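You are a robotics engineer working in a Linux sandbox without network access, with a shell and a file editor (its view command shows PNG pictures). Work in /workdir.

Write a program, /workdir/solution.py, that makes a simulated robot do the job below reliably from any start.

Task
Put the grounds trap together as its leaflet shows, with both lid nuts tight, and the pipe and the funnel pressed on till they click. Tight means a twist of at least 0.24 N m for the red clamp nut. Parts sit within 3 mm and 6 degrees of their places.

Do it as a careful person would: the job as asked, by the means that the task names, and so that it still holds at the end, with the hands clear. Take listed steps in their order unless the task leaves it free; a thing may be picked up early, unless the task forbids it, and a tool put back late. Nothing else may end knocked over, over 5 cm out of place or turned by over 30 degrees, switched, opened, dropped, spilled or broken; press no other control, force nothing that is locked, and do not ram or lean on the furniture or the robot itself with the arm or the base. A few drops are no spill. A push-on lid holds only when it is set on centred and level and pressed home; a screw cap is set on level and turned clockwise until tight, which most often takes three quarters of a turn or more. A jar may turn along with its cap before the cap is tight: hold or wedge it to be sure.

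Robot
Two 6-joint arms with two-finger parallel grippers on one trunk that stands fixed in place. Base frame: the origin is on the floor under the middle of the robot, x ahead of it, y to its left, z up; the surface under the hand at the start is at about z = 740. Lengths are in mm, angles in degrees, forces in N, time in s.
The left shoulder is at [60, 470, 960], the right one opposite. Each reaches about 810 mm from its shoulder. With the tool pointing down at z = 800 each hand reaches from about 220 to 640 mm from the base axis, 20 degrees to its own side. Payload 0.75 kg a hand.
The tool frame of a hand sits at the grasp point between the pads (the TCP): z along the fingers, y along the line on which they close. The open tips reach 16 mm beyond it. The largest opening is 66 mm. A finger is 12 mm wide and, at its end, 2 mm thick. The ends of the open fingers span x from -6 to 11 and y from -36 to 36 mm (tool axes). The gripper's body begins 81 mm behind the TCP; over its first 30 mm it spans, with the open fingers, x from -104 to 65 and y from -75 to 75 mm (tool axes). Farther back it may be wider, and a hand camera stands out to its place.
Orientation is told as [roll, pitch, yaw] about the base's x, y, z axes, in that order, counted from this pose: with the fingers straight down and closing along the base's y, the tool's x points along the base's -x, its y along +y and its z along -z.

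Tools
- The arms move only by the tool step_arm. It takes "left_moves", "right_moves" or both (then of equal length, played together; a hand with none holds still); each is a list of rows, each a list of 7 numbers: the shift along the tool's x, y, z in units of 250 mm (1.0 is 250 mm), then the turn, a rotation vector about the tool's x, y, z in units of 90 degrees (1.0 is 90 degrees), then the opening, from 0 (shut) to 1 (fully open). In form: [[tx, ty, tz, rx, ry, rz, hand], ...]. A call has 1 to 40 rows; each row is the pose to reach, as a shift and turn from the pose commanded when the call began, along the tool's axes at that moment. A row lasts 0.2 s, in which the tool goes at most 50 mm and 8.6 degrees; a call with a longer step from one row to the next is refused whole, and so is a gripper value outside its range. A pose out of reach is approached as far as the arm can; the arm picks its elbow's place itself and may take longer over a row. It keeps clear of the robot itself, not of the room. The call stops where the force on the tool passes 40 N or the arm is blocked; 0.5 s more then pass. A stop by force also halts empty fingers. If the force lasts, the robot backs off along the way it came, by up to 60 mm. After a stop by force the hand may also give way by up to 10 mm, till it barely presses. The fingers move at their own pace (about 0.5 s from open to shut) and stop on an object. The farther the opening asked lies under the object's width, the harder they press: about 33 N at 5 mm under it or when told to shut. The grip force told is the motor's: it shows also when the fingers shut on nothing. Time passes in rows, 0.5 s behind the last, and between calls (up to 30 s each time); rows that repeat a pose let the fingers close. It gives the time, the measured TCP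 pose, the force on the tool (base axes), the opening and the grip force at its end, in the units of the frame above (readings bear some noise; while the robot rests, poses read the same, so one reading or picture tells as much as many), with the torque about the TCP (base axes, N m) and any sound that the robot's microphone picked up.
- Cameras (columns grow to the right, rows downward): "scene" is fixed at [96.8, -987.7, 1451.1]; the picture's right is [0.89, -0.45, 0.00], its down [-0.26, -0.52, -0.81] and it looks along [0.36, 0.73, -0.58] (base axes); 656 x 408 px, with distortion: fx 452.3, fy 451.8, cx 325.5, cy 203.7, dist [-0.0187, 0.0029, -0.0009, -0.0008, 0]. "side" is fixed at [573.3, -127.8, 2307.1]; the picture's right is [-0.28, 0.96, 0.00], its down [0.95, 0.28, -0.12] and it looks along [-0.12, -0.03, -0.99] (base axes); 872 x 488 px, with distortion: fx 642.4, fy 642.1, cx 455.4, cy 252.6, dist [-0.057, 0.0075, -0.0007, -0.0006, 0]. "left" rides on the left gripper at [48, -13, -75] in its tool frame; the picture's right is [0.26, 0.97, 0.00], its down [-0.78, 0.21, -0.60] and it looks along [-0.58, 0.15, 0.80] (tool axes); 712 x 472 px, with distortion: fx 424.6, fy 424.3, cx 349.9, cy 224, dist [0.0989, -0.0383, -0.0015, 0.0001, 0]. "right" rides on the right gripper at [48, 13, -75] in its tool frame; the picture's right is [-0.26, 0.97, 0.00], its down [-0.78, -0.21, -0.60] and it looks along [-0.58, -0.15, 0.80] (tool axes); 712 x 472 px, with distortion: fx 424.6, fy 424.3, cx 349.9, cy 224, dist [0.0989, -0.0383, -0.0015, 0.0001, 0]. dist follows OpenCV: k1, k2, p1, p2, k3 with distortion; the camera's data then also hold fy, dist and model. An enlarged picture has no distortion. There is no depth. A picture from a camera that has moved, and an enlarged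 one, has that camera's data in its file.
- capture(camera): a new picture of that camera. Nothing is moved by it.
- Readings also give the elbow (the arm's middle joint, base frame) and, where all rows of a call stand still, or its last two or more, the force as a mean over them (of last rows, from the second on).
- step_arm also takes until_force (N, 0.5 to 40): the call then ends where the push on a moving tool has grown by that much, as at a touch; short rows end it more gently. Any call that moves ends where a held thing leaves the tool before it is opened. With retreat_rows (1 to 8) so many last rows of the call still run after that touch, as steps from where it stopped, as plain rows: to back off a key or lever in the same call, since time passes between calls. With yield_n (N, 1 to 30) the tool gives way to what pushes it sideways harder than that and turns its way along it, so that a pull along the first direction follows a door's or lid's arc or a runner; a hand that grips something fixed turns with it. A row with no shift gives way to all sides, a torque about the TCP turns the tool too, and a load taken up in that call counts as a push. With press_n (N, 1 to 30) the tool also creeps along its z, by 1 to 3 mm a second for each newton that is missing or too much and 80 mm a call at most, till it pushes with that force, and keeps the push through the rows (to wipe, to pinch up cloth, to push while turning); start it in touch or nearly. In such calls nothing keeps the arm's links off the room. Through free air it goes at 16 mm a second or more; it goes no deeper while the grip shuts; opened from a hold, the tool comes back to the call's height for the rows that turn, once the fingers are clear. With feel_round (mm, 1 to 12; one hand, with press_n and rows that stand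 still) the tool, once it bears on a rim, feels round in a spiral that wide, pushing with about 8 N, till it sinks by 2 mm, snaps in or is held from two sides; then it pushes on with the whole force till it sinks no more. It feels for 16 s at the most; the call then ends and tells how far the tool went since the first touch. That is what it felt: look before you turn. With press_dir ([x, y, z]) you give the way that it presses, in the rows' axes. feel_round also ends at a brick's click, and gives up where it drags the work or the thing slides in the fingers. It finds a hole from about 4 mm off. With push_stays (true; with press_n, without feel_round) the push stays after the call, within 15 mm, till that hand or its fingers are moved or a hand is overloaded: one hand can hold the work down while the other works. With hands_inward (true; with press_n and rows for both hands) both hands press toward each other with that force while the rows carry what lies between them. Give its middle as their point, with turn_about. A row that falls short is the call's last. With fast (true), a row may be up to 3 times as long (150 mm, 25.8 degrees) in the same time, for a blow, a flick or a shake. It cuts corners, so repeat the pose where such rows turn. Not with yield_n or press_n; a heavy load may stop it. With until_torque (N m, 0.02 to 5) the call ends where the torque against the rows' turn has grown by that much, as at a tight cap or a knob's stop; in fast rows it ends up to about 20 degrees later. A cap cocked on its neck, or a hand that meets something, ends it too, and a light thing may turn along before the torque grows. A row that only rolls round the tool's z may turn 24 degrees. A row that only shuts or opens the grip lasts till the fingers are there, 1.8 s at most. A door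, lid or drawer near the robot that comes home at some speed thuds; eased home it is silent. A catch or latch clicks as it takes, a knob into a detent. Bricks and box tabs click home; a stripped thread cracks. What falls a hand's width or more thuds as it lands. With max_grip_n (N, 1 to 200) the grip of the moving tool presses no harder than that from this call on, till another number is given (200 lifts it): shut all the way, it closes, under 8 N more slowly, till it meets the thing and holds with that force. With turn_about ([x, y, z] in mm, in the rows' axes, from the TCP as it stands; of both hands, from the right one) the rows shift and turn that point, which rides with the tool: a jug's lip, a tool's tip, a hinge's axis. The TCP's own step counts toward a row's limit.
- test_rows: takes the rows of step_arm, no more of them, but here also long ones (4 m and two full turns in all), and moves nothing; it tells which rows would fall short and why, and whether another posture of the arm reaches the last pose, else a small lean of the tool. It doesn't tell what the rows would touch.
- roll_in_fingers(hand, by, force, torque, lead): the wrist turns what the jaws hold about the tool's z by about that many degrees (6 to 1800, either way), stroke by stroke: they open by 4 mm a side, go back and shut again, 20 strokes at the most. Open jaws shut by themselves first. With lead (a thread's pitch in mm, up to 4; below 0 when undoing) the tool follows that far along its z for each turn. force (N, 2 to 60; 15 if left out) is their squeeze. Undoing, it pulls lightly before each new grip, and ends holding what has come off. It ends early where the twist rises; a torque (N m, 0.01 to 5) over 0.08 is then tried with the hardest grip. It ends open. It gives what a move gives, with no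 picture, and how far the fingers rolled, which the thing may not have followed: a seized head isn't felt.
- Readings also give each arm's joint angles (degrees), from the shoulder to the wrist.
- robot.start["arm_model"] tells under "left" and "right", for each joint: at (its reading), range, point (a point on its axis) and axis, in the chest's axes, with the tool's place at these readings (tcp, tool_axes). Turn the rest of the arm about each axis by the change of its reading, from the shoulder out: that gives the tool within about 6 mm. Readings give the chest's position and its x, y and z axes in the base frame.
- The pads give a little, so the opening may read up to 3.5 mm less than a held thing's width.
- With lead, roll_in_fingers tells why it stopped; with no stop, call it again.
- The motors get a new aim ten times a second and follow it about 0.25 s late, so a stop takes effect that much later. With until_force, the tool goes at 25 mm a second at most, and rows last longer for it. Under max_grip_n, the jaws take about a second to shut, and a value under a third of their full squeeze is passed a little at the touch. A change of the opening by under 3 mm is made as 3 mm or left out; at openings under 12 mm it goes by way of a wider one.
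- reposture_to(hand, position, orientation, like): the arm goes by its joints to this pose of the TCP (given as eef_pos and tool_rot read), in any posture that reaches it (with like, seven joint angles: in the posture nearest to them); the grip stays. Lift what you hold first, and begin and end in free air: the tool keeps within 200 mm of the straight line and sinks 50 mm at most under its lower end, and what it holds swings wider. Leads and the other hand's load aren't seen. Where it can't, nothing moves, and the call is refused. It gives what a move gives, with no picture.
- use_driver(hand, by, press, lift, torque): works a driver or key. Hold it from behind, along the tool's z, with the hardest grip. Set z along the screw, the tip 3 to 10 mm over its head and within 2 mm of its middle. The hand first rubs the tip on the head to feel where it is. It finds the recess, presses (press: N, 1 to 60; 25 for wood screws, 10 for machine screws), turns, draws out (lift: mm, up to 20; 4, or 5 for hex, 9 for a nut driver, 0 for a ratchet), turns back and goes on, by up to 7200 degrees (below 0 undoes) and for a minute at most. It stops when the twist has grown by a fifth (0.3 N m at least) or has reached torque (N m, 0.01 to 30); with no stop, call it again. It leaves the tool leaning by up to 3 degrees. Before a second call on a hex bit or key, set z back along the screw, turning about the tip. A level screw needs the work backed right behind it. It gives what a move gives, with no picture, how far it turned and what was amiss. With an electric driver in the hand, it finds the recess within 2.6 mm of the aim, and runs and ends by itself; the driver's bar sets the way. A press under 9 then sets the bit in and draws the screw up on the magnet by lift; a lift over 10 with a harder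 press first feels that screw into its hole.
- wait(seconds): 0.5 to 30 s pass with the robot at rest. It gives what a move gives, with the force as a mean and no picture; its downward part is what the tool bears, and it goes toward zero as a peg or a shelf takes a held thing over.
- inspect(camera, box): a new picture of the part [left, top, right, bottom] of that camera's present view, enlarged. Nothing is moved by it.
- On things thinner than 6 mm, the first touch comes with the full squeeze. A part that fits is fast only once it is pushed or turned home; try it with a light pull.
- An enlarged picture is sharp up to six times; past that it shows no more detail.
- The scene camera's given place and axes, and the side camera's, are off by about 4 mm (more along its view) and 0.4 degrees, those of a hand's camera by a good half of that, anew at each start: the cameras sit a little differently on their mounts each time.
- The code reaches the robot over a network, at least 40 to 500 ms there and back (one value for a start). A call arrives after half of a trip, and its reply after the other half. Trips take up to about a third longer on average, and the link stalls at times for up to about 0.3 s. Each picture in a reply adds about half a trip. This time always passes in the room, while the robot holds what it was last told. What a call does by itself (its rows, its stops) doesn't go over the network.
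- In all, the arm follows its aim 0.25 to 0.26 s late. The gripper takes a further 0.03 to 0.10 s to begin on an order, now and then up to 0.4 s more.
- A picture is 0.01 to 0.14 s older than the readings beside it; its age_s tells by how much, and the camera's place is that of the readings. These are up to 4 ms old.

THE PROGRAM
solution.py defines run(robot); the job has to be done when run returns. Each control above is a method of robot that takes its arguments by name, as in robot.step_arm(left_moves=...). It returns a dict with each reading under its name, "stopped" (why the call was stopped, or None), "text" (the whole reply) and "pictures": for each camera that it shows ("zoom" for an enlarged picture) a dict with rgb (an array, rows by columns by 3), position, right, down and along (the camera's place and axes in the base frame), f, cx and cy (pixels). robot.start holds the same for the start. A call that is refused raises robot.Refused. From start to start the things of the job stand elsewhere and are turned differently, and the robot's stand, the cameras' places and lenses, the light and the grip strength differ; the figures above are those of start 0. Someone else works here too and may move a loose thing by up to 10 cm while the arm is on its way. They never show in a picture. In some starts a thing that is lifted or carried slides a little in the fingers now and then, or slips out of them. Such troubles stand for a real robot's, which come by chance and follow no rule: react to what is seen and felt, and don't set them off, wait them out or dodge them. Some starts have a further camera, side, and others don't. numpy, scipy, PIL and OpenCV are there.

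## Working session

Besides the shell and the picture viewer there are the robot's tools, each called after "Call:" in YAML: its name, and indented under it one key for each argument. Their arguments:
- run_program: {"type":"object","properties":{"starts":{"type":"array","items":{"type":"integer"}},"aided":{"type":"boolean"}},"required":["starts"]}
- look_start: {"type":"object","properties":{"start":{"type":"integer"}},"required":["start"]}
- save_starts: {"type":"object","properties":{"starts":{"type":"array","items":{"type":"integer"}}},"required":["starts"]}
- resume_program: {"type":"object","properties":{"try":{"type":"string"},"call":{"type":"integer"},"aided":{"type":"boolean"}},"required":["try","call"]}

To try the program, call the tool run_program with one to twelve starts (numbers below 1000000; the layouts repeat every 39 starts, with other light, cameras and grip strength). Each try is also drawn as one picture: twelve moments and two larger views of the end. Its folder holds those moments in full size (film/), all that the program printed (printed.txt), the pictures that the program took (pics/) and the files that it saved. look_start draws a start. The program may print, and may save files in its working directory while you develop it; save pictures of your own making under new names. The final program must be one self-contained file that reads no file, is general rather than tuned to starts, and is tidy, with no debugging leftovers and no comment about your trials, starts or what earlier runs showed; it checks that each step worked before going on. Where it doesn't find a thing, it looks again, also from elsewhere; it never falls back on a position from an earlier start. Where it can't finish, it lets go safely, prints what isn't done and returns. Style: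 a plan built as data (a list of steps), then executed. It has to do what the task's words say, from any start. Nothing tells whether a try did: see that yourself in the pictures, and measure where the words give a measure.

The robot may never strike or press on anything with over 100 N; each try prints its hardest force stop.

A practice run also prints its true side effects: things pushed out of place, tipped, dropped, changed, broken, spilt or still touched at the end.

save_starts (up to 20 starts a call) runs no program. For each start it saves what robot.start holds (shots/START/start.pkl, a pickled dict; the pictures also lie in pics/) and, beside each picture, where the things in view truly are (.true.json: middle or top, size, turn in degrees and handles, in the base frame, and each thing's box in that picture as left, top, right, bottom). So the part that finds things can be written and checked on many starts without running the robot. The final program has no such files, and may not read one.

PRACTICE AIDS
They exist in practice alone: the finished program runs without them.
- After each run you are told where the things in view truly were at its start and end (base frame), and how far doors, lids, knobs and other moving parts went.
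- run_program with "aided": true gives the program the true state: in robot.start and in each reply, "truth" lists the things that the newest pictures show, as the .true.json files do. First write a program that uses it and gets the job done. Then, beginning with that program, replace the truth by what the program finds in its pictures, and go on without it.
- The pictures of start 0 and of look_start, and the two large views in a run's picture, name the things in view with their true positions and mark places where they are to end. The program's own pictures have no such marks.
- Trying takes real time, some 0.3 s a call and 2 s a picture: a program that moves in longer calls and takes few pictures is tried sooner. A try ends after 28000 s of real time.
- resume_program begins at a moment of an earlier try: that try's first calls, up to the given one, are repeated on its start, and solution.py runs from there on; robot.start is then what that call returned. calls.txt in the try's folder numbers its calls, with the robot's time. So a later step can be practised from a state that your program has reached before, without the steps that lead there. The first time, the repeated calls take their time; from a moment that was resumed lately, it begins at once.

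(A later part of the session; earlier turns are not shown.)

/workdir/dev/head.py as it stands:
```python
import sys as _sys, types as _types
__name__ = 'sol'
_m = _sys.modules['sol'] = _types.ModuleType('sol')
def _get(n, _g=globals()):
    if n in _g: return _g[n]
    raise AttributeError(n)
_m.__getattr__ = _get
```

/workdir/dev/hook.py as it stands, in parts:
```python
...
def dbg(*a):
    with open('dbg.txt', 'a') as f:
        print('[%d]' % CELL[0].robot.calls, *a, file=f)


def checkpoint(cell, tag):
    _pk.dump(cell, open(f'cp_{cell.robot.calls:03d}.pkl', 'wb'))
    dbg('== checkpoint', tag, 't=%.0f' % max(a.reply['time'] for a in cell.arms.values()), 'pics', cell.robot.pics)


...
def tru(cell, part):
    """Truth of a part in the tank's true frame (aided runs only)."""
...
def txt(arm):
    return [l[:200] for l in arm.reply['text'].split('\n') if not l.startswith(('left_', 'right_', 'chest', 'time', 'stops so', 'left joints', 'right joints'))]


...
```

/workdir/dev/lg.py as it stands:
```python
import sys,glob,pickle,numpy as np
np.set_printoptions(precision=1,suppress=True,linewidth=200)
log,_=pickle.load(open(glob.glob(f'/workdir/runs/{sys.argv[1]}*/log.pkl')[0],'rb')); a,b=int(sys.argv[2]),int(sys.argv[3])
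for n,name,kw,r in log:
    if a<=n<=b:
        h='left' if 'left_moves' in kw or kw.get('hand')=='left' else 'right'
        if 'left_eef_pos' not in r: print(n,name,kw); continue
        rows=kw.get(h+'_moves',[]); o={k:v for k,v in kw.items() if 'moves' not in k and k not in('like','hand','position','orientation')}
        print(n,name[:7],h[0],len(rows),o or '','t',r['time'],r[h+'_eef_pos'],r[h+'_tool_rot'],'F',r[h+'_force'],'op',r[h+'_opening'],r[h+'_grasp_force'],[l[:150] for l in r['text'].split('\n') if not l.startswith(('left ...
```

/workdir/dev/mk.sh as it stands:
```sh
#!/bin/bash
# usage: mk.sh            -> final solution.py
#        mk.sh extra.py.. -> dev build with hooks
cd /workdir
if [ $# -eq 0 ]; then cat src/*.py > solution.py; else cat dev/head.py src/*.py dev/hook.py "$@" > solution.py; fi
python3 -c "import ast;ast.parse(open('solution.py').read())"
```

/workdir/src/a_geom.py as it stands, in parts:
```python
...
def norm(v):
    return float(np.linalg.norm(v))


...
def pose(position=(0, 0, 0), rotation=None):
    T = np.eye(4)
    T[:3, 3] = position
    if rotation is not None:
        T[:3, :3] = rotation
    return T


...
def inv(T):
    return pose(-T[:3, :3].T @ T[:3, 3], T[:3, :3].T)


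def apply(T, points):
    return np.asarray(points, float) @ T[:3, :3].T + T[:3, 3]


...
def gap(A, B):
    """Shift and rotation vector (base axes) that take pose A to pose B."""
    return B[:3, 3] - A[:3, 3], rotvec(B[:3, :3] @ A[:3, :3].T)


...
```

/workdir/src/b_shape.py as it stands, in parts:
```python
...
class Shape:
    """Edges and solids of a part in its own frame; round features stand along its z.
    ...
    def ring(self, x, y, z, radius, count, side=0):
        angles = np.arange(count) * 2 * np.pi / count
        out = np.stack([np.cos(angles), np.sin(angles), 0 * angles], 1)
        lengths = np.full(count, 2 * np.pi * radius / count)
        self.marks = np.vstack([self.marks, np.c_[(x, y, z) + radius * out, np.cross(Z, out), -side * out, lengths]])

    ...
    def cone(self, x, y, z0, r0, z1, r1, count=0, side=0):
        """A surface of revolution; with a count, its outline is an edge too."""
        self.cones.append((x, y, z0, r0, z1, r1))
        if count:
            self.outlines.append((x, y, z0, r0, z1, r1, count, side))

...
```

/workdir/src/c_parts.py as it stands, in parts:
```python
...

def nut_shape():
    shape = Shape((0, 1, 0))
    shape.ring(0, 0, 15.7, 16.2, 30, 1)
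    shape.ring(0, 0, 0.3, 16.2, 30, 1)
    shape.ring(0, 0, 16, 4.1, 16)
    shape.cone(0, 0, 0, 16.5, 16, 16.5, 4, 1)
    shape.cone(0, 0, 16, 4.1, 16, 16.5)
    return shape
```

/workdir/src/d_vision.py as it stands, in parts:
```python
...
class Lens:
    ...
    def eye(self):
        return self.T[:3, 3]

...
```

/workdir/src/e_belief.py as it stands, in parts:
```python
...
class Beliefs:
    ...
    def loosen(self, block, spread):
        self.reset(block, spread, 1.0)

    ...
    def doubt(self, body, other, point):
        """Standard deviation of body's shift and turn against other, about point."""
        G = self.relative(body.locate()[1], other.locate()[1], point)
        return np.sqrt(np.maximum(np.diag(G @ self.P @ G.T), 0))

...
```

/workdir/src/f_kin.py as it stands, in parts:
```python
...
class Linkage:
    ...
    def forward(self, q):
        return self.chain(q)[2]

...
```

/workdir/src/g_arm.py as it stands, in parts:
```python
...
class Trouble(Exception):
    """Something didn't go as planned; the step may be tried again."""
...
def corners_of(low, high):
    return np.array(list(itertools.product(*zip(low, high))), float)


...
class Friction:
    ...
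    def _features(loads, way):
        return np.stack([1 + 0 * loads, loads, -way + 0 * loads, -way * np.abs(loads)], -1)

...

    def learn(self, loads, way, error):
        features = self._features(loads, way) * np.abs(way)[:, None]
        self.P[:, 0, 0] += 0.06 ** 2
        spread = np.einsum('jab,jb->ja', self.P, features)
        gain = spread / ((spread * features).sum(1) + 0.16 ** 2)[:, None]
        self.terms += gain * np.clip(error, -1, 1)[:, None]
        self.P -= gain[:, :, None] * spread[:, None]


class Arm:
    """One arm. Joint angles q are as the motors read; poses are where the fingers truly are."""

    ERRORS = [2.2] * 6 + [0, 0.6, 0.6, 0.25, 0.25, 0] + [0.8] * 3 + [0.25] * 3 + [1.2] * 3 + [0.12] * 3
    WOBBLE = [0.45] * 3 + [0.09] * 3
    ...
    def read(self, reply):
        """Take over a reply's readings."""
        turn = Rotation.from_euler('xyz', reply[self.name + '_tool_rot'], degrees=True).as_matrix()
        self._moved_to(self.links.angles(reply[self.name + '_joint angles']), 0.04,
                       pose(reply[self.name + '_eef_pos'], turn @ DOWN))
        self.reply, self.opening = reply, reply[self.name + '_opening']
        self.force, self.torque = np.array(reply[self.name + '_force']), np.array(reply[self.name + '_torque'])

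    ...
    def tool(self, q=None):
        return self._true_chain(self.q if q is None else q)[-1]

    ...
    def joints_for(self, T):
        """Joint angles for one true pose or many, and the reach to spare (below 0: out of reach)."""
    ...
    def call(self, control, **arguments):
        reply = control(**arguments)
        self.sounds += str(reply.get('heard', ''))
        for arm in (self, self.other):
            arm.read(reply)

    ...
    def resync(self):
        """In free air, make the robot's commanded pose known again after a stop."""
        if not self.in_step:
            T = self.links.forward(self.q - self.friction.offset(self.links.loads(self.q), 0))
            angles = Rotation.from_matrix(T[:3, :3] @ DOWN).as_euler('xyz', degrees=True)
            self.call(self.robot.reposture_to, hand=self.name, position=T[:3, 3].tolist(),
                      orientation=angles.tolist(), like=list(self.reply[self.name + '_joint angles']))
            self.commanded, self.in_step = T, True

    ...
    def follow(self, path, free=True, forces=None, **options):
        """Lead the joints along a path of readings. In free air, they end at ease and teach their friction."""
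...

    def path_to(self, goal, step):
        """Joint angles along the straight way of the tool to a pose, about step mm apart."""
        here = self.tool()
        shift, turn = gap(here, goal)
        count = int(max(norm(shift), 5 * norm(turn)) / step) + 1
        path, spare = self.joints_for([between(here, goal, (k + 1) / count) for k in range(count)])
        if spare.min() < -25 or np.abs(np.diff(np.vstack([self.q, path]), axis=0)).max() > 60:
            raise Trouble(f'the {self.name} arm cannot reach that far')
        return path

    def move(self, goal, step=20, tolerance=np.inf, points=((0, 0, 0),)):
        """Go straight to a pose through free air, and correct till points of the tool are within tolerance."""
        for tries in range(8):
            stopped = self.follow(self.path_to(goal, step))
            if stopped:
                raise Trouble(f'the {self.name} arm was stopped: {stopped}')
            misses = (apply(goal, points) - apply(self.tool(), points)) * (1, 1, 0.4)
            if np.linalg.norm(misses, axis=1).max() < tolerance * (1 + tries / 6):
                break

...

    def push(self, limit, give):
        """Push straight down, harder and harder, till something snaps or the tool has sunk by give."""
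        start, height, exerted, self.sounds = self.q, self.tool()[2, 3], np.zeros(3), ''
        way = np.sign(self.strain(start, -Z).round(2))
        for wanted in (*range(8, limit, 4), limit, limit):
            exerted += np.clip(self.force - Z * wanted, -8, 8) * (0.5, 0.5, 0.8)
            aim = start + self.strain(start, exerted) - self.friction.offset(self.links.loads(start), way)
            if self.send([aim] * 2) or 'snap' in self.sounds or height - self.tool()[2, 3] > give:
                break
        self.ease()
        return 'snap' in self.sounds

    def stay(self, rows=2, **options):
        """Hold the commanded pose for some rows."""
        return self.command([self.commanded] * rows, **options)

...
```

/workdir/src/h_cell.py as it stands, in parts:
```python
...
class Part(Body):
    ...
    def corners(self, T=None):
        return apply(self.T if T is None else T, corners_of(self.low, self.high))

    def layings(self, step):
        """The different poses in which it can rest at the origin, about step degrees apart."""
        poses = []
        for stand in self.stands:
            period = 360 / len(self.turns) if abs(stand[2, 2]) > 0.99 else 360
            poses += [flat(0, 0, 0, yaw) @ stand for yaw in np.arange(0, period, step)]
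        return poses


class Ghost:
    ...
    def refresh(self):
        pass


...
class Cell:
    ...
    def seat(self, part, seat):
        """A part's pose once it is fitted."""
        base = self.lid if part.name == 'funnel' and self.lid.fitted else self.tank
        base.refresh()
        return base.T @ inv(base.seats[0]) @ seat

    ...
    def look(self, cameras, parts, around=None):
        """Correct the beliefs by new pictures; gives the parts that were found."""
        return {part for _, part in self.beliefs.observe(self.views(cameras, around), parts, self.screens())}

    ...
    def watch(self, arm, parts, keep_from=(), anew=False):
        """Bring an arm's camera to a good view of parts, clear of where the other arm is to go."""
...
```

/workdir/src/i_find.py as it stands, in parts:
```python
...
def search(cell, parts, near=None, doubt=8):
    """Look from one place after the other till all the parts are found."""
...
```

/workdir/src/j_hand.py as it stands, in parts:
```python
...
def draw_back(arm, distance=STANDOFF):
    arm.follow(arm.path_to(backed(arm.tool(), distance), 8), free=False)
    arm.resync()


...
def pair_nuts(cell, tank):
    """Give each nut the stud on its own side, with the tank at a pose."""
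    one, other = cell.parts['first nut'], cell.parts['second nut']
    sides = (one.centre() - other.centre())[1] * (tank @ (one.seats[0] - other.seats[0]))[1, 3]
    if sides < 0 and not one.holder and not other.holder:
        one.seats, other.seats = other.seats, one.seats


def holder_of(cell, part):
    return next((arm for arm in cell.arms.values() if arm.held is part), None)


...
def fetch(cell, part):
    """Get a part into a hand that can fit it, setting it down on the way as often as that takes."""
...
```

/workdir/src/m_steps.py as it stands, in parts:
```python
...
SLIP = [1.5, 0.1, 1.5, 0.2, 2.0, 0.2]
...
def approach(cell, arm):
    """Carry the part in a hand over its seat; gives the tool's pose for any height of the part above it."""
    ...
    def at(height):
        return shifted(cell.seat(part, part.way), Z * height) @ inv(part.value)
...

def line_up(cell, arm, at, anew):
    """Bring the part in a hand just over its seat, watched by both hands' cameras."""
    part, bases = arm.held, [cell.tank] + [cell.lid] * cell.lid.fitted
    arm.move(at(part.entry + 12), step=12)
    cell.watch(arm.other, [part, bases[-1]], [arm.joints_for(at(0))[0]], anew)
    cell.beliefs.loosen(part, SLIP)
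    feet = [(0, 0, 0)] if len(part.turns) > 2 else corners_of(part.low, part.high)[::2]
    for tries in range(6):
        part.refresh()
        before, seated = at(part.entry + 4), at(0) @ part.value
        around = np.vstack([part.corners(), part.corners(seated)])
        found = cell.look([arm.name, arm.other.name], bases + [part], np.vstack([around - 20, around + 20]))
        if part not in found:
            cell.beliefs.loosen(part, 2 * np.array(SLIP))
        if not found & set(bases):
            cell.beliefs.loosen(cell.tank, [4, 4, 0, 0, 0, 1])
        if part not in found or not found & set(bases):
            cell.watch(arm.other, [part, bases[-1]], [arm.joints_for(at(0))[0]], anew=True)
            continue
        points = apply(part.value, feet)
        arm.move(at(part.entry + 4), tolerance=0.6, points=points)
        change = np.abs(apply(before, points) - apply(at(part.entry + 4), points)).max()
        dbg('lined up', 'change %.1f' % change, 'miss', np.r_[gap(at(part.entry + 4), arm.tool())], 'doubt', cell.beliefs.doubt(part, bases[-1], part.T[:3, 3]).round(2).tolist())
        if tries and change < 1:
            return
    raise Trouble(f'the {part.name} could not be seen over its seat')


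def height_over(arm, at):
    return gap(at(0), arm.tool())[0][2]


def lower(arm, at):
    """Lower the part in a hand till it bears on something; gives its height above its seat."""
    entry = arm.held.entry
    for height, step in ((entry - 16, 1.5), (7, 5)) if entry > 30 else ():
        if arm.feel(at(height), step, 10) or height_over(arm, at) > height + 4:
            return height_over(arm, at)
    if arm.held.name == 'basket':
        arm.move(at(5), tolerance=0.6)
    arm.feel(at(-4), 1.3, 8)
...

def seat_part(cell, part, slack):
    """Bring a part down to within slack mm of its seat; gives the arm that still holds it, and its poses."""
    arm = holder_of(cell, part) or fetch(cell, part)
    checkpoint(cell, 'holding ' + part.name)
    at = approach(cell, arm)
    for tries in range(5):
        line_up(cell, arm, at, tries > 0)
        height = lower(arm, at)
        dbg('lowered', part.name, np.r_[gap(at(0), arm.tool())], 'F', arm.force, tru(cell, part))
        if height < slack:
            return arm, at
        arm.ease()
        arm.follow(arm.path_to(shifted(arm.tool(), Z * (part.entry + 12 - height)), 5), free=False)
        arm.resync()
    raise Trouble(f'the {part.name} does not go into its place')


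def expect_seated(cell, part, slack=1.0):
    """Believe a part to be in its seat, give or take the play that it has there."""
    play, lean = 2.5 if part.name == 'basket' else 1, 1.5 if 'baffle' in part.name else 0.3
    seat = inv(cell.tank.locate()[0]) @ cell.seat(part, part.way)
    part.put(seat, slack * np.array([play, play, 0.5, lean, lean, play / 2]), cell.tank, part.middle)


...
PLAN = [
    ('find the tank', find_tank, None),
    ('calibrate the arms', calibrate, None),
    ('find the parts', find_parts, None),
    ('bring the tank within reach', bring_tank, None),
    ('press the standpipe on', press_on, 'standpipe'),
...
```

```bash
cd /workdir && python3 - <<'E'
import re
def sub(f,a,b,n=1):
    s=open(f).read(); assert s.count(a)>=1,(f,a); open(f,'w').write(s.replace(a,b) if n==0 else s.replace(a,b,n))
s=open('src/c_parts.py').read()
s=s[:s.index('def nut_shape')]+'''def nut_shape():
    shape = Shape((0, 1, 0))
    shape.ring(0, 0, 15.5, 16.1, 30, 1)
    shape.ring(0, 0, 6, 16.5, 30, 1)
    shape.ring(0, 0, 16, 4.15, 16)
    shape.cone(0, 0, 6, 16.55, 15.2, 16.55, 4, 1)
    shape.cone(0, 0, 0, 9, 6, 9)
    shape.cone(0, 0, 16, 4.15, 16, 16.5)
    shape.cone(0, 0, 6, 4.15, 6, 16.5)
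    return shape
'''
open('src/c_parts.py','w').write(s)
g='src/g_arm.py'
sub(g,'''    def learn(self, loads, way, error):
        features = self._features(loads, way) * np.abs(way)[:, None]
        self.P[:, 0, 0] += 0.06 ** 2
        spread = np.einsum('jab,jb->ja', self.P, features)
        gain = spread / ((spread * features).sum(1) + 0.16 ** 2)[:, None]
        self.terms += gain * np.clip(error, -1, 1)[:, None]
        self.P -= gain[:, :, None] * spread[:, None]
''','''    def learn(self, loads, way, error):
        """A joint that was to stand still tells by its creeping, but less."""
        features, noise = self._features(loads, way), np.where(way, [0.1, 0.25, 0.22, 0.13, 0.17, 0.13], 0.4)
        self.P[:, 0, 0] += 0.05 ** 2
        spread = np.einsum('jab,jb->ja', self.P, features)
        gain = spread / ((spread * features).sum(1) + noise ** 2)[:, None]
        self.terms += gain * np.clip(error * np.where(way, 1, 2), -1.5, 1.5)[:, None]
        self.P -= gain[:, :, None] * spread[:, None]

    def forget_drift(self):
        self.terms[:, 0] = self.P[:, 0] = self.P[:, :, 0] = 0
        self.P[:, 0, 0] = 0.22 ** 2
''')
sub(g,'''        if not self.in_step:
            T = self''','''        if not self.in_step:
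            self.friction.forget_drift()
            T = self''')
sub(g,'''    def path_to(self, goal, step):
        """Joint angles along the straight way of the tool to a pose, about step mm apart."""
        here = self.tool()
''','''    def path_to(self, goal, step, start=None):
        """Joint angles along the straight way of the tool to a pose, about step mm apart."""
        here = self.tool(start)
''')
s=open(g).read()
a=s.index('    def move(self'); b=s.index('    def push(self')
s=s[:a]+'''    def glide(self, path):
        stopped = self.follow(path)
        if stopped:
            raise Trouble(f'the {self.name} arm was stopped: {stopped}')

    def move(self, goal, step=20, tolerance=np.inf):
        """Go straight to a pose through free air, and correct till the TCP is within tolerance."""
        for tries in range(5):
            self.glide(self.path_to(goal, step))
            if norm(gap(goal, self.tool())[0] * (1, 1, 0.4)) < tolerance * (1 + tries / 3):
                break

    def aim(self, goal, points):
        """Line up by the light joints, so that the shoulder alone brings points of the tool to where they are at goal.

        The shoulder and the elbow move in jerks of some millimetres. Gives the joint angles at goal.
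        """
        def misses(q):
            T = self.tool(q)
            return np.r_[(apply(goal, points) - apply(T, points)).ravel() / np.sqrt(len(points)), gap(T, goal)[1][:2]]
        for tries in range(6):
            J = np.array([misses(self.q) - misses(self.q + turn) for turn in np.eye(6)]).T
            step = np.linalg.solve(J.T @ J + np.diag([1, 0, 1e6, 0.1, 0.1, 0.3]), J.T @ misses(self.q))
            light = self.q + step * (1, 0, 0, 1, 1, 1)
            if tries == 5 or np.abs(apply(self.tool(light) - self.tool(), points)).max() < 0.45 + 0.1 * tries:
                return self.q + Y6 * step
            self.glide([light])

    def feel(self, goal, step, force, first=()):
        """Go by some first joint angles and straight on toward a pose, till something pushes back; tells if it did."""
        return bool(self.follow([*first, *self.path_to(goal, step, *first[-1:])], free=False, until_force=force))

    def feel_round(self, force):
        """Let the part in the hand seek a hole below it, and sink into that."""
        self.stay(press_n=force, feel_round=4, press_dir=(-self.tool()[2, :3]).tolist())

'''+s[b:]
s=s.replace('return self.q + Y6 * step','return self.q + step * (0, 1, 0, 0, 0, 0)')
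open(g,'w').write(s)
m='src/m_steps.py'
s=open(m).read()
a=s.index('def line_up'); b=s.index('def seat_part')
s=s[:a]+'''def line_up(cell, arm, at, anew):
    """Bring the part in a hand just over its seat, watched by both hands' cameras."""
    part, bases = arm.held, [cell.tank] + [cell.lid] * cell.lid.fitted
    arm.move(at(part.entry + 8), step=12)
    cell.watch(arm.other, [part, bases[-1]], [arm.joints_for(at(0))[0]], anew)
    cell.beliefs.loosen(part, SLIP)
    looks = 0
    for _ in range(6):
        part.refresh()
        before, seated = at(part.entry), at(0) @ part.value
        around = np.vstack([part.corners(), part.corners(seated)])
        found = cell.look([arm.name, arm.other.name], bases + [part], np.vstack([around - 20, around + 20]))
        if part not in found:
            cell.beliefs.loosen(part, 2 * np.array(SLIP))
        if not found & set(bases):
            cell.beliefs.loosen(cell.tank, [4, 4, 0, 0, 0, 1])
        if part not in found or not found & set(bases):
            cell.watch(arm.other, [part, bases[-1]], [arm.joints_for(at(0))[0]], anew=True)
            continue
        looks, change = looks + 1, np.abs(apply(before - at(part.entry), part.feet())).max()
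        shift, turn = gap(at(part.entry + 5), arm.tool())
        dbg('lined up', 'change %.1f' % change, 'miss', shift, turn, 'doubt', cell.beliefs.doubt(part, bases[-1], part.T[:3, 3]).round(2).tolist())
        if norm(shift[:2]) > 2.5 or abs(shift[2]) > 2.5 or norm(turn) > 1:
            arm.move(at(part.entry + 5), step=5)
        if looks > 1 and change < 1:
            return
    raise Trouble(f'the {part.name} could not be seen over its seat')


def height_over(arm, at):
    return gap(at(0), arm.tool())[0][2]


def lower(arm, at):
    """Lower the part in a hand till it bears on something; gives its height above its seat."""
    part = arm.held
    entered = arm.aim(at(part.entry - 1), part.feet())
    first = list(arm.q + np.outer(np.arange(1, 7) / 4, entered - arm.q))
    dbg('aimed', np.r_[gap(at(part.entry - 1), arm.tool(entered))])
    for height, step in ((part.entry - 16, 1.5), (7, 5)) if part.entry > 30 else ():
        if arm.feel(at(height), step, 10, first) or height_over(arm, at) > height + 4:
            return height_over(arm, at)
        first = []
    if part.name == 'basket':
        arm.move(at(5))
        arm.aim(at(0), part.feet())
    arm.feel(at(-4), 1.3, 8, first)
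    return height_over(arm, at)


'''+s[b:]
open(m,'w').write(s)
sub('src/h_cell.py','''    def layings(self''','''    def feet(self):
        """Points of its lower end in the axes of the tool that holds it; of a round part, the middle alone."""
        feet = [(0, 0, 0)] if len(self.turns) > 2 else corners_of(self.low, self.high)[::2]
        return apply(self.value @ inv(self.way), apply(pose(self.seats[0][:3, 3] * (1, 1, 0) + Z * self.level), feet))

    def layings(self''')
E
grep -n "points=" src/*.py; grep -n "tolerance" src/*.py | cut -c1-140
```

```text
src/g_arm.py:284:    def move(self, goal, step=20, tolerance=np.inf):
src/g_arm.py:285:        """Go straight to a pose through free air, and correct till the TCP is within tolerance."""
src/g_arm.py:288:            if norm(gap(goal, self.tool())[0] * (1, 1, 0.4)) < tolerance * (1 + tries / 3):
src/j_hand.py:107:    arm.move(backed(grasp, 32), tolerance=2.5)
src/j_hand.py:108:    arm.move(grasp, step=8, tolerance=1.2)
src/j_hand.py:142:    arm.move(shifted(goal, Z * 10), step=10, tolerance=2.5)
src/k_tank.py:139:    arm.move(backed(way[0] @ grip, 38), tolerance=2.5)
src/k_tank.py:140:    arm.move(way[0] @ grip, step=8, tolerance=2.5)
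src/m_steps.py:161:    arm.move(shifted(goal, Z * 5), tolerance=1)
```

```bash
cd /workdir && python3 - <<'E'
s=open('src/h_cell.py').read()
a=s.index("        feet = [(0, 0, 0)] if len"); b=s.index("    def layings(self")
s=s[:a]+'''        if len(self.turns) > 2:
            return apply(self.value, [Z * self.high[2] * (self.way[2, 2] < 0)])
        return apply(self.value, corners_of(self.low, self.high)[::2])

'''+s[b:]
open('src/h_cell.py','w').write(s)
E
cat > dev/x_nut.py <<'E'

def info(tag, cell, arm, at, part):
    dbg(tag, 't%.0f' % arm.reply['time'], np.r_[gap(at(0), arm.tool())], 'op', arm.opening, 'F', arm.force, 'M', arm.torque.round(2).tolist(), txt(arm), tru(cell, part))


def nut_x(cell, part):
    pair_nuts(cell, cell.tank.T)
    arm = holder_of(cell, part) or fetch(cell, part)
    at = approach(cell, arm)
    line_up(cell, arm, at, False)
    checkpoint(cell, 'nut lined up')
    h = lower(arm, at)
    info('lowered', cell, arm, at, part)
    arm.feel_round(10)
    info('felt', cell, arm, at, part)
    checkpoint(cell, 'nut felt')
    cell.robot.inspect(camera=arm.other.name, box=[200, 100, 500, 300])
    for k in range(8):
        arm.call(cell.robot.roll_in_fingers, hand=arm.name, by=120 if k < 2 else 720, force=15, torque=0.35, lead=1.25)
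        info('rolled', cell, arm, at, part)
        cell.robot.inspect(camera=arm.other.name, box=[200, 100, 500, 300])
        if arm.reply['stopped']:
            break
    arm.held, arm.asked, arm.in_step = None, arm.opening, False
    arm.commanded = arm.links.forward(arm.q)
    expect_seated(cell, part)
    draw_back(arm)
    part.fitted = True


def find_few(cell):
    search(cell, [cell.parts[n] for n in ('lid', 'first nut', 'second nut', 'funnel')])


PLAN[2:] = [('find', find_few, None), ('lid', set_in, 'lid'), ('n1', nut_x, 'first nut'), ('n2', nut_x, 'second nut')]
E
dev/mk.sh dev/x_nut.py
```

```text
(no output)
```

Call:
run_program:
  starts: [33]
  aided: true

```text
start 33: the program ran to its end; ended at 269 s after 89 calls; force stops 0; side effects: none; picture: runs/031_start33/film.png
truly, at the start (base frame, mm): grounds trap tank middle [431.0, -79.0, 813.0], turned -97.0 degrees; white baffle middle [470.0, 147.0, 811.0], turned -90.0 degrees; orange baffle middle [470.0, 203.0, 811.0], turned -90.0 degrees; strainer basket middle [506.0, 312.0, 780.0], turned -77.0 degrees; trap lid middle [396.0, -389.0, 758.0], turned 8.0 degrees; white standpipe middle [261.0, -145.0, 759.0], turned 125.0 degrees; red clamp nut middle [255.0, -66.0, 748.0], turned -98.0 degrees; red clamp nut middle [284.0, -228.0, 748.0], turned -55.0 degrees; blue inlet funnel middle [288.0, 328.0, 765.0], turned 93.0 degrees
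truly, at the end (base frame, mm): grounds trap tank middle [431.0, -79.0, 813.0], turned -97.0 degrees; white baffle middle [470.0, 147.0, 811.0], turned -90.0 degrees; orange baffle middle [470.0, 203.0, 811.0], turned -90.0 degrees; strainer basket middle [506.0, 312.0, 780.0], turned -77.0 degrees; trap lid middle [431.0, -81.0, 888.0], turned -97.0 degrees; white standpipe middle [261.0, -145.0, 759.0], turned 125.0 degrees; red clamp nut middle [313.0, 4.0, 748.0], turned -99.0 degrees; red clamp nut middle [284.0, -228.0, 748.0], turned -55.0 degrees; blue inlet funnel middle [288.0, 328.0, 765.0], turned 93.0 degrees
truly, parts that move: brown mailer left inner wall turns from 90 (shut) to 0 (open) degrees: 0 at the start, 0 to 0 on the way, 0 at the end
the first nut is not where it was
, way)
                   ~~~~~~~~~~^^^^^^^^^^^^^^^^^
  File "solution.py", line 1852, in free_spots
    spots = np.array([shifted(laying, place) for place in places[cell.on_bench(places)] for laying in layings])
                                                                 ~~~~~~~~~~~~~^^^^^^^^
  File "solution.py", line 1358, in on_bench
    local = apply(inv(self.bench), points)[..., :2]
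                  ~~~^^^^^^^^^^^^
  File "solution.py", line 68, in inv
    return pose(-T[:3, :3].T @ T[:3, 3], T[:3, :3].T)
                 ~^^^^^^^^
TypeError: 'NoneType' object is not subscriptable
```

```bash
cd /workdir; grep -v "  try" runs/031*/dbg.txt | cut -c1-200 | head -50
```

```text
[0] == checkpoint step (<function find_tank at 0x7f9216cb37e0>, None) t=0 pics 0
[17] == checkpoint step (<function calibrate at 0x7f9216cb3880>, None) t=74 pics 5
[21] look 0.4s tank 0.66(3272) d1.2/0.1
[24] look 0.2s tank 0.63(2538) d2.8/0.4
[28] look 0.3s tank 0.66(3148) d1.3/0.1
[33] look 0.3s tank 0.64(3186) d1.4/0.0
[36] look 0.3s tank 0.66(2468) d0.4/0.1
[38] look 0.3s tank 0.66(2775) d1.3/0.1
[38] == checkpoint step (<function find_few at 0x7f9216cb4fe0>, None) t=136 pics 11
[49] == checkpoint step (<function set_in at 0x7f9216cb3e20>, 'lid') t=168 pics 17
[51] look 0.4s lid 0.77(776) d1.4/0.1
[54] grasp lid right 0 0 miss [-0.4 -0.4 -0.1 -0.   0.1 -0.3] open 13.6 cost 4.1
[55] == checkpoint holding lid t=189 pics 18
[61] look 1.0s tank 0.00(0),0.56(1240) d0.9/0.1 | lid 0.74(141),0.46(1067) d7.7/0.2
[61] lined up change 7.7 miss [ 1.5 -2.3 -4.2] [ 0.1 -0.1  0.3] doubt [0.42, 0.26, 0.43, 0.11, 0.14, 0.12]
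[64] look 0.2s tank 0.00(0),0.48(1167) d0.2/0.0 | lid 0.79(195),0.44(1086) d0.3/0.1
[64] lined up change 0.2 miss [-0.3  0.3  1.6] [-0.2 -0.1 -0.2] doubt [0.37, 0.21, 0.37, 0.09, 0.12, 0.1]
[69] aimed [-0.3  0.3  0.1 -0.1  0.4  0.1]
[70] lowered lid [-1.1 -0.   0.9 -0.4  0.4 -0.1] F [-1.2 -1.2 -3.1] TRUE [  2.    0.2 149. ] yaw 0.0 tilt 0.0
[77] look 0.7s tank 0.63(767),0.00(36) d0.3/0.1 | lid 0.57(1267),0.70(751) d1.1/0.1
[77] confirm lid [ 0.9 -0.7 -0.1] [ 0.1 -0.  -0. ] TRUE [  2.    0.2 148. ] yaw 0.0 tilt 0.0
[77] == checkpoint step (<function nut_x at 0x7f9216cb4f40>, 'first nut') t=235 pics 24
[80] look 0.3s first  0.63(193) d1.4/0.0
[83] grasp first nut left 0 14 miss [ 0.4 -0.8 -0.6 -0.1 -0.2  0.2] open 0.0 cost 12.9
[85] TROUBLE the first nut is not where it was
[89] Traceback (most recent call last):
  File "solution.py", line 2503, in guarded
    f(*a)
    ~^^^^
  File "solution.py", line 2355, in run
    if not carry_out(cell, step, part):
           ~~~~~~~~~^^^^^^^^^^^^^^^^^^
  File "solution.py", line 2498, in carry_out
    return _carry_out(cell, *a)
  File "solution.py", line 2343, in carry_out
    step(cell, *[cell.parts[part]] if part else [])
    ~~~~^^^^^^^^^^^^^^^^^^^^^^^^^^^^^^^^^^^^^^^^^^^
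  File "solution.py", line 2523, in nut_x
    arm = holder_of(cell, part) or fetch(cell, part)
                                   ~~~~~^^^^^^^^^^^^
  File "solution.py", line 1922, in fetch
    elif not move_on(cell, part, goal):
             ~~~~~~~^^^^^^^^^^^^^^^^^^
  File "solution.py", line 1907, in move_on
    stop = stopover(cell, part, grip_costs(cell, part, part.T).min(2), goal, way)
  File "solution.py", line 1875, in stopover
    spots, clear = free_spots(cell, part, way)
                   ~~~~~~~~~~^^^^^^^^^^^^^^^^^
  File "solution.py", line 1852, in free_spots
    spots = np.array([shifted(laying, place) for place in places[cell.on_bench(places)] for laying in layings])
```

```bash
cd /workdir && sed -i "s/('find', find_few, None)/('find', find_parts, None)/" dev/x_nut.py && dev/mk.sh dev/x_nut.py
```

```text
(no output)
```

Call:
run_program:
  starts: [72]
  aided: true

```text
start 72: the program ran to its end; ended at 662 s after 222 calls; force stops 0; side effects: none; picture: runs/032_start72/film.png
truly, at the start (base frame, mm): grounds trap tank middle [431.0, -79.0, 813.0], turned -97.0 degrees; white baffle middle [470.0, 147.0, 811.0], turned -90.0 degrees; orange baffle middle [470.0, 204.0, 811.0], turned -90.0 degrees; strainer basket middle [506.0, 312.0, 780.0], turned -77.0 degrees; trap lid middle [396.0, -389.0, 758.0], turned 8.0 degrees; white standpipe middle [261.0, -145.0, 759.0], turned 125.0 degrees; red clamp nut middle [255.0, -66.0, 748.0], turned -98.0 degrees; red clamp nut middle [285.0, -228.0, 748.0], turned -55.0 degrees; blue inlet funnel middle [288.0, 328.0, 765.0], turned 93.0 degrees
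truly, at the end (base frame, mm): grounds trap tank middle [431.0, -80.0, 813.0], turned -97.0 degrees; white baffle middle [470.0, 147.0, 811.0], turned -90.0 degrees; orange baffle middle [470.0, 204.0, 811.0], turned -90.0 degrees; strainer basket middle [506.0, 312.0, 780.0], turned -77.0 degrees; trap lid middle [432.0, -79.0, 888.0], turned -97.0 degrees; white standpipe middle [261.0, -145.0, 759.0], turned 125.0 degrees; red clamp nut middle [439.0, 47.0, 883.0], turned 70.0 degrees; red clamp nut middle [411.0, -234.0, 883.0], turned -180.0 degrees; blue inlet funnel middle [288.0, 328.0, 765.0], turned 93.0 degrees; trap leaflet middle [727.0, -327.0, 873.0], turned -93.0 degrees
truly, parts that move: brown mailer left inner wall turns from 90 (shut) to 0 (open) degrees: 0 at the start, 0 to 0 on the way, 0 at the end
the lid does not go into its place
the left arm was stopped: it did not follow
```

```bash
cd /workdir; grep -v "  try" runs/032*/dbg.txt | cut -c1-330 | tail -n +9
```

```text
[38] == checkpoint step (<function find_parts at 0x7f9997ce7920>, None) t=120 pics 11
[58] == checkpoint step (<function set_in at 0x7f9997ce7e20>, 'lid') t=169 pics 22
[60] look 0.3s lid 0.81(762) d1.2/0.2
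[63] grasp lid right 0 0 miss [-0.1 -0.3 -0.6 -0.1  0.  -0. ] open 13.7 cost 4.1
[64] == checkpoint holding lid t=187 pics 23
[71] look 0.8s tank 0.00(0),0.52(1181) d0.7/0.1 | lid 0.70(153),0.45(926) d1.4/0.4
[71] lined up change 1.1 miss [0.2 0.5 1.7] [-0.3  0.5 -0. ] doubt [0.44, 0.26, 0.42, 0.11, 0.14, 0.12]
[73] look 0.2s tank 0.00(0),0.52(1154) d0.1/0.0 | lid 0.75(164),0.45(937) d0.3/0.1
[73] lined up change 0.3 miss [0.2 0.6 1.8] [-0.3  0.5 -0. ] doubt [0.38, 0.2, 0.36, 0.09, 0.11, 0.09]
[75] aimed [ 1.2  0.4  0.3 -0.3  0.9 -0. ]
[76] lowered lid [ 1.4  0.8 14.4 -0.3  1.   0.1] F [0.4 1.  2. ] TRUE [ -1.2   1.9 164. ] yaw 0.0 tilt 1.0
[83] look 0.5s tank 0.00(0),0.51(1150) d0.4/0.0 | lid 0.73(174),0.44(1052) d0.8/0.2
[83] lined up change 0.4 miss [ 1.1 -0.8 -2.9] [-0.3  0.5  0.3] doubt [0.38, 0.25, 0.36, 0.1, 0.12, 0.11]
[86] look 0.3s tank 0.00(0),0.59(1133) d0.2/0.0 | lid 0.74(161),0.46(1061) d0.3/0.1
[86] lined up change 0.2 miss [ 1.3 -0.1 -3.4] [-0.1  0.2 -0.1] doubt [0.34, 0.2, 0.32, 0.08, 0.1, 0.09]
[92] aimed [ 0.6 -0.3  0.1 -0.3  0.1  0.2]
[93] lowered lid [ 0.4  0.1  7.6 -0.1 -0.1  0.3] F [-2.  -2.6 -3.2] TRUE [ -0.2   2.  156. ] yaw 0.0 tilt 3.0
[100] look 0.5s tank 0.00(0),0.53(1141) d0.1/0.0 | lid 0.58(161),0.42(938) d2.2/4.8
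[100] lined up change 15.4 miss [-1.5  1.8  1.2] [-4.8  0.2 -0.4] doubt [0.38, 0.24, 0.35, 0.1, 0.12, 0.11]
[103] look 0.2s tank 0.00(0),0.64(1141) d0.0/0.0 | lid 0.70(149),0.48(965) d0.2/0.1
[103] lined up change 0.3 miss [ 1.7 -0.6 -1.9] [-0.2  0.2 -0. ] doubt [0.37, 0.22, 0.33, 0.08, 0.11, 0.09]
[106] aimed [ 1.   0.   0.2 -0.1  0.5 -0.1]
[107] lowered lid [ 0.9 -0.8 15.2 -0.2  0.5 -0.2] F [-3.1 -3.1 -3.8] TRUE [  0.7   2.1 164. ] yaw 0.0 tilt 1.0
[114] look 0.5s tank 0.00(0),0.60(1210) d0.1/0.0 | lid 0.71(149),0.48(1045) d0.8/0.5
[114] lined up change 1.7 miss [ 1.8 -0.8  1.1] [0.3 0.5 0.1] doubt [0.38, 0.25, 0.35, 0.09, 0.12, 0.1]
[116] look 0.2s tank 0.00(0),0.61(1211) d0.1/0.0 | lid 0.76(149),0.47(1039) d0.2/0.1
[116] lined up change 0.1 miss [ 1.7 -0.7  1.4] [0.4 0.6 0.1] doubt [0.33, 0.19, 0.3, 0.08, 0.1, 0.08]
[121] aimed [ 0.6  0.5  0.2 -0.3  0.4  0.2]
[122] lowered lid [ 1.4  1.2 15.6 -0.1  0.2  0.3] F [-2.4 -2.6  0. ] TRUE [ -1.4   2.9 164. ] yaw 0.0 tilt 0.0
[129] look 0.5s tank 0.00(0),0.60(1171) d0.0/0.0 | lid 0.77(149),0.47(955) d0.5/0.2
[129] lined up change 0.7 miss [ 1.  -0.1  4.2] [0.2 0.2 0.1] doubt [0.36, 0.24, 0.33, 0.1, 0.11, 0.1]
[132] look 0.3s tank 0.00(0),0.58(1156) d0.0/0.0 | lid 0.79(149),0.46(952) d0.1/0.0
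[132] lined up change 0.1 miss [0.8 0.1 2.1] [0.2 0.1 0.1] doubt [0.33, 0.19, 0.3, 0.08, 0.1, 0.08]
[136] aimed [ 0.7 -0.   0.2 -0.2  0.6 -0.1]
[137] lowered lid [ 1.2 -1.4 17.1 -0.6  0.7 -0.1] F [-5.  -4.4 -3.5] TRUE [  0.6   3.1 165. ] yaw 0.0 tilt 2.0
[140] TROUBLE the lid does not go into its place
[140] == checkpoint holding lid t=300 pics 43
[142] TROUBLE the left arm was stopped: it did not follow
[143] == checkpoint holding lid t=307 pics 43
[149] look 0.4s tank 0.00(0),0.64(1244) d0.0/0.0 | lid 0.67(149),0.46(916) d0.5/0.7
[149] lined up change 1.4 miss [2.  1.3 5.4] [0.4 0.8 0.2] doubt [0.37, 0.24, 0.34, 0.1, 0.12, 0.11]
[152] look 0.2s tank 0.00(0),0.54(1169) d0.1/0.0 | lid 0.80(161),0.53(1153) d0.2/0.1
[152] lined up change 0.2 miss [ 0.5 -0.2 -1.8] [-0.1  0.4 -0.2] doubt [0.34, 0.2, 0.31, 0.08, 0.08, 0.08]
[156] aimed [ 0.2  0.4  0.1 -0.1  0.2  0.1]
[157] lowered lid [-0.2  0.5 -0.3  0.2  0.   0.1] F [-1.4 -1.2  1.9] TRUE [ -1.2   1.9 148. ] yaw 0.0 tilt 0.0
[164] look 0.8s tank 0.66(783),0.00(37) d0.0/0.0 | lid 0.56(1338),0.79(765) d0.5/0.2
[164] confirm lid [-0.5 -0.  -0.1] [ 0.   0.1 -0. ] TRUE [ -0.1   1.  148. ] yaw 0.0 tilt 0.0
[164] == checkpoint step (<function nut_x at 0x7f9997ce8f40>, 'first nut') t=339 pics 49
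[167] look 0.3s first  0.61(195) d1.0/0.0
[171] grasp first nut left 0 14 miss [-0.1  1.1 -1.2  0.3  0.1  0. ] open 32.4 cost 12.5
[177] look 0.9s tank 0.43(152),0.00(16) d0.8/0.2 | lid 0.00(204),0.66(369) d1.1/0.2 | first  0.74(98),0.56(82) d1.9/2.6
[177] lined up change 1.4 miss [-0.3  1.1  2.7] [-2.5 -0.  -0.1] doubt [0.31, 0.42, 0.42, 0.97, 0.6, 0.64]
[180] look 0.3s tank 0.64(137),0.00(0) d0.1/0.0 | lid 0.00(124),0.47(337) d0.1/0.0 | first  0.61(103),0.58(97) d0.2/0.2
[180] lined up change 0.2 miss [-0.3 -1.4 -3.9] [0.3 0.3 0.2] doubt [0.26, 0.34, 0.37, 0.73, 0.55, 0.64]
[181] == checkpoint nut lined up t=374 pics 54
[183] aimed [ 0.1 -0.3  0.1  0.7  0.6 -0.3]
[184] lowered t381 [ 1.2 -2.   8.8 -0.3 -0.4 -0. ] op 32.4 F [ 2.9 -3.4  6.9] M [0.11, 0.11, -0.02] ["stopped in row 11 (left hand): the force on the tool changed by as much as was asked; the commanded pose now lies on the row's line, as far along as the tool got"] TRUE [-152.6    3.4  154. ] yaw 51.0 tilt 3.0 TRUE [ 165.7 -126.
[185] felt t390 [-1.8  1.4  5.  -1.8 -1.3  0.1] op 32.0 F [-4.9  2.9 -1.1] M [-0.18, -0.23, 0.0] ['the left tool went since the first touch: [-3.2, 3.4, -4.0]', 'stopped in row 2 (left hand): it sank and bears again, or is held from two sides; the commanded pose is now the measured one'] TRUE [-156.3    1.   150. ] yaw 48.0 tilt
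[185] == checkpoint nut felt t=390 pics 54
[187] rolled t412 [  0.1   1.2   9.6  -0.3   1.1 -67.6] op 0.0 F [-2.1  3.5 -0.1] M [-0.05, -0.07, 0.0] ['fingers rolled: 100.0', 'strokes: 2', 'stopped: the grip shut on nothing'] TRUE [-127.    -7.5  143. ] yaw 167.0 tilt 0.0 TRUE [ 165.7 -126.8    8. ] yaw 42.0 tilt 0.0
[190] == checkpoint step (<function nut_x at 0x7f9997ce8f40>, 'second nut') t=416 pics 56
[193] look 0.3s second 0.65(191) d0.2/0.0
[196] grasp second nut right 0 12 miss [-0.2  1.  -1.5  0.1 -0.2  0.1] open 32.4 cost 10.0
[203] look 0.8s tank 0.75(296),0.00(33) d0.2/0.1 | lid 0.41(403),0.79(140) d0.2/0.1 | second 0.69(95),0.70(82) d2.5/1.1
[203] lined up change 1.9 miss [0.6 1.8 1.5] [ 1.2 -0.6 -0.1] doubt [0.25, 0.35, 0.31, 0.96, 0.58, 0.64]
[206] look 0.4s tank 0.71(286),0.00(27) d0.1/0.0 | lid 0.46(313),0.80(143) d0.1/0.0 | second 0.64(105),0.69(94) d0.1/0.6
[206] lined up change 0.1 miss [ 0.4 -0.3 -0.1] [ 0.7 -0.2 -0.1] doubt [0.21, 0.26, 0.24, 0.71, 0.53, 0.63]
[206] == checkpoint nut lined up t=447 pics 61
[207] aimed [0.1 0.4 0.  0.1 0.1 0.2]
[208] lowered t452 [-0.4  0.3  7.4 -0.2  0.5  0.2] op 32.4 F [-0.9 -1.3 -2.7] M [0.16, -0.3, -0.02] ["stopped in row 9 (right hand): the force on the tool changed by as much as was asked; the commanded pose now lies on the row's line, as far along as the tool got"] TRUE [-127.    -7.5  143. ] yaw 167.0 tilt 0.0 TRUE [156.2   0. 
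[209] felt t470 [ 0.1 -0.9  6.6 -0.1  1.6  1.1] op 32.0 F [ 1.7  1.7 13.5] M [0.1, -0.04, -0.01] ['the right tool went since the first touch: [0.0, -1.2, -0.4]'] TRUE [-127.    -7.5  143. ] yaw 167.0 tilt 0.0 TRUE [156.2   0.  151. ] yaw -50.0 tilt 0.0
[209] == checkpoint nut felt t=470 pics 61
[211] rolled t478 [  -0.3   -0.5    1.6   -3.4   -2.  -118.9] op 50.3 F [-0.5  0.7  0.9] M [0.06, 0.01, 0.03] ['fingers rolled: 120.0', 'strokes: 2'] TRUE [-127.    -7.5  143. ] yaw 167.0 tilt 0.0 TRUE [156.2   0.  150. ] yaw -167.0 tilt 0.0
[213] rolled t494 [  -0.2    0.6    3.1   -5.6   -5.9 -177.9] op 49.1 F [-1.5 -1.7 -0.7] M [-0.06, 0.02, 0.02] ['fingers rolled: 120.0', 'strokes: 2'] TRUE [-127.    -7.5  143. ] yaw 167.0 tilt 0.0 TRUE [156.2   0.  150. ] yaw 76.0 tilt 0.0
[215] rolled t548 [   0.8   -0.8    4.3   -6.    -5.8 -175.9] op 49.5 F [1.2 0.2 0.9] M [-0.04, 0.03, 0.01] ['fingers rolled: 720.0', 'strokes: 5'] TRUE [-127.    -7.5  143. ] yaw 167.0 tilt 0.0 TRUE [156.2   0.  147. ] yaw 78.0 tilt 0.0
[217] rolled t600 [   0.3    1.3    3.7   -6.    -5.2 -173.3] op 50.3 F [-1.5 -1.   0.5] M [-0.03, -0.02, 0.02] ['fingers rolled: 720.0', 'strokes: 5'] TRUE [-127.    -7.5  143. ] yaw 167.0 tilt 0.0 TRUE [156.2   0.  145. ] yaw 80.0 tilt 0.0
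[219] rolled t658 [   1.4   -0.7    2.5   -5.2   -2.5 -125.3] op 50.3 F [-1.9 -0.4  0.1] M [0.03, -0.05, 0.06] ['fingers rolled: 513.0', 'strokes: 6', 'stopped: the twist at the wrist rose to the torque asked for'] TRUE [-127.    -7.5  143. ] yaw 167.0 tilt 0.0 TRUE [155.3  -1.1 143. ] yaw -83.0 tilt 0.0
[222] END t=662 pics 67 cpu 93
```

```bash
cd /workdir && cat dev/lk.py; python3 dev/lk.py 032 180 206; python3 dev/lg.py 032 181 187 | cut -c1-200; python3 dev/lg.py 032 140 142 | cut -c1-300
```

```text
import sys,glob,cv2,numpy as np
# lk.py RUN n1 n2 ... : sheet of look overlays
run=sys.argv[1]; ims=[]
for n in sys.argv[2:]:
    im=cv2.imread(glob.glob(f'/workdir/runs/{run}*/look/{int(n):03d}.jpg')[0])
    for k in range(im.shape[1]//712):
        c=im[:,712*k:712*k+712].copy(); cv2.putText(c,n,(5,20),0,0.7,(0,255,255),2); ims.append(c)
cols=2 if len(ims)>1 else 1
if len(ims)>4: cols=3; ims=[cv2.resize(i,(534,354),interpolation=cv2.INTER_AREA) for i in ims]
while len(ims)%cols: ims.append(ims[0]*0)
cv2.imwrite('/workdir/v/a.png',np.vstack([np.hstack(ims[i:i+cols]) for i in range(0,len(ims),cols)]))
181 step_ar l 4  t 374.1 [453.3, 72.0, 909.8] [1.8, 4.4, -96.4] F [-1.0, 1.5, -1.0] op 32.4 31.9 
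182 step_ar l 4  t 375.6 [454.8, 70.2, 913.9] [2.3, 3.9, -96.3] F [1.1, -0.8, -1.1] op 32.4 32.0 
183 step_ar l 4  t 377.0 [453.5, 70.6, 916.6] [2.1, 4.2, -96.3] F [-2.6, 3.8, -1.8] op 32.4 32.5 
184 step_ar l 15 {'until_force': 8} t 380.8 [453.9, 69.8, 902.8] [2.3, 4.1, -96.2] F [2.9, -3.4, 6.9] op 32.4 31.7 ["stopped in row 11 (left hand): the force on the tool changed by as much as was aske
185 step_ar l 2 {'press_n': 10, 'feel_round': 4, 'press_dir': [-0.04256387363229611, -0.005398121679367322, 0.9990791645028678]} t 390.1 [450.7, 73.4, 898.9] [3.3, 2.7, -96.2] F [-4.9, 2.9, -1.1] op 3
186 inspect {'camera': 'right', 'box': [200, 100, 500, 300]}
187 roll_in l 0 {'by': 120, 'force': 15, 'torque': 0.35, 'lead': 1.25} t 412.1 [451.9, 73.0, 903.3] [-1.3, 4.2, -164.0] F [-2.1, 3.5, -0.1] op 0.0 23.3 ['fingers rolled: 100.0', 'strokes: 2', 'stopped
140 repostu r 0  t 300.3 [432.4, -77.4, 946.1] [-0.3, 5.3, -95.6] F [2.3, 2.2, -2.7] op 13.7 32.1 
141 step_ar l 17 {'fast': True} t 304.6 [361.2, 494.5, 1183.6] [23.6, 3.4, -24.7] F [2.4, -0.2, 1.4] op 65.9 0.2 
142 step_ar l 7 {'fast': True} t 306.6 [240.8, 527.3, 1198.6] [1.2, -10.1, 20.1] F [-0.5, -0.5, 0.7] op 65.9 0.0 
```

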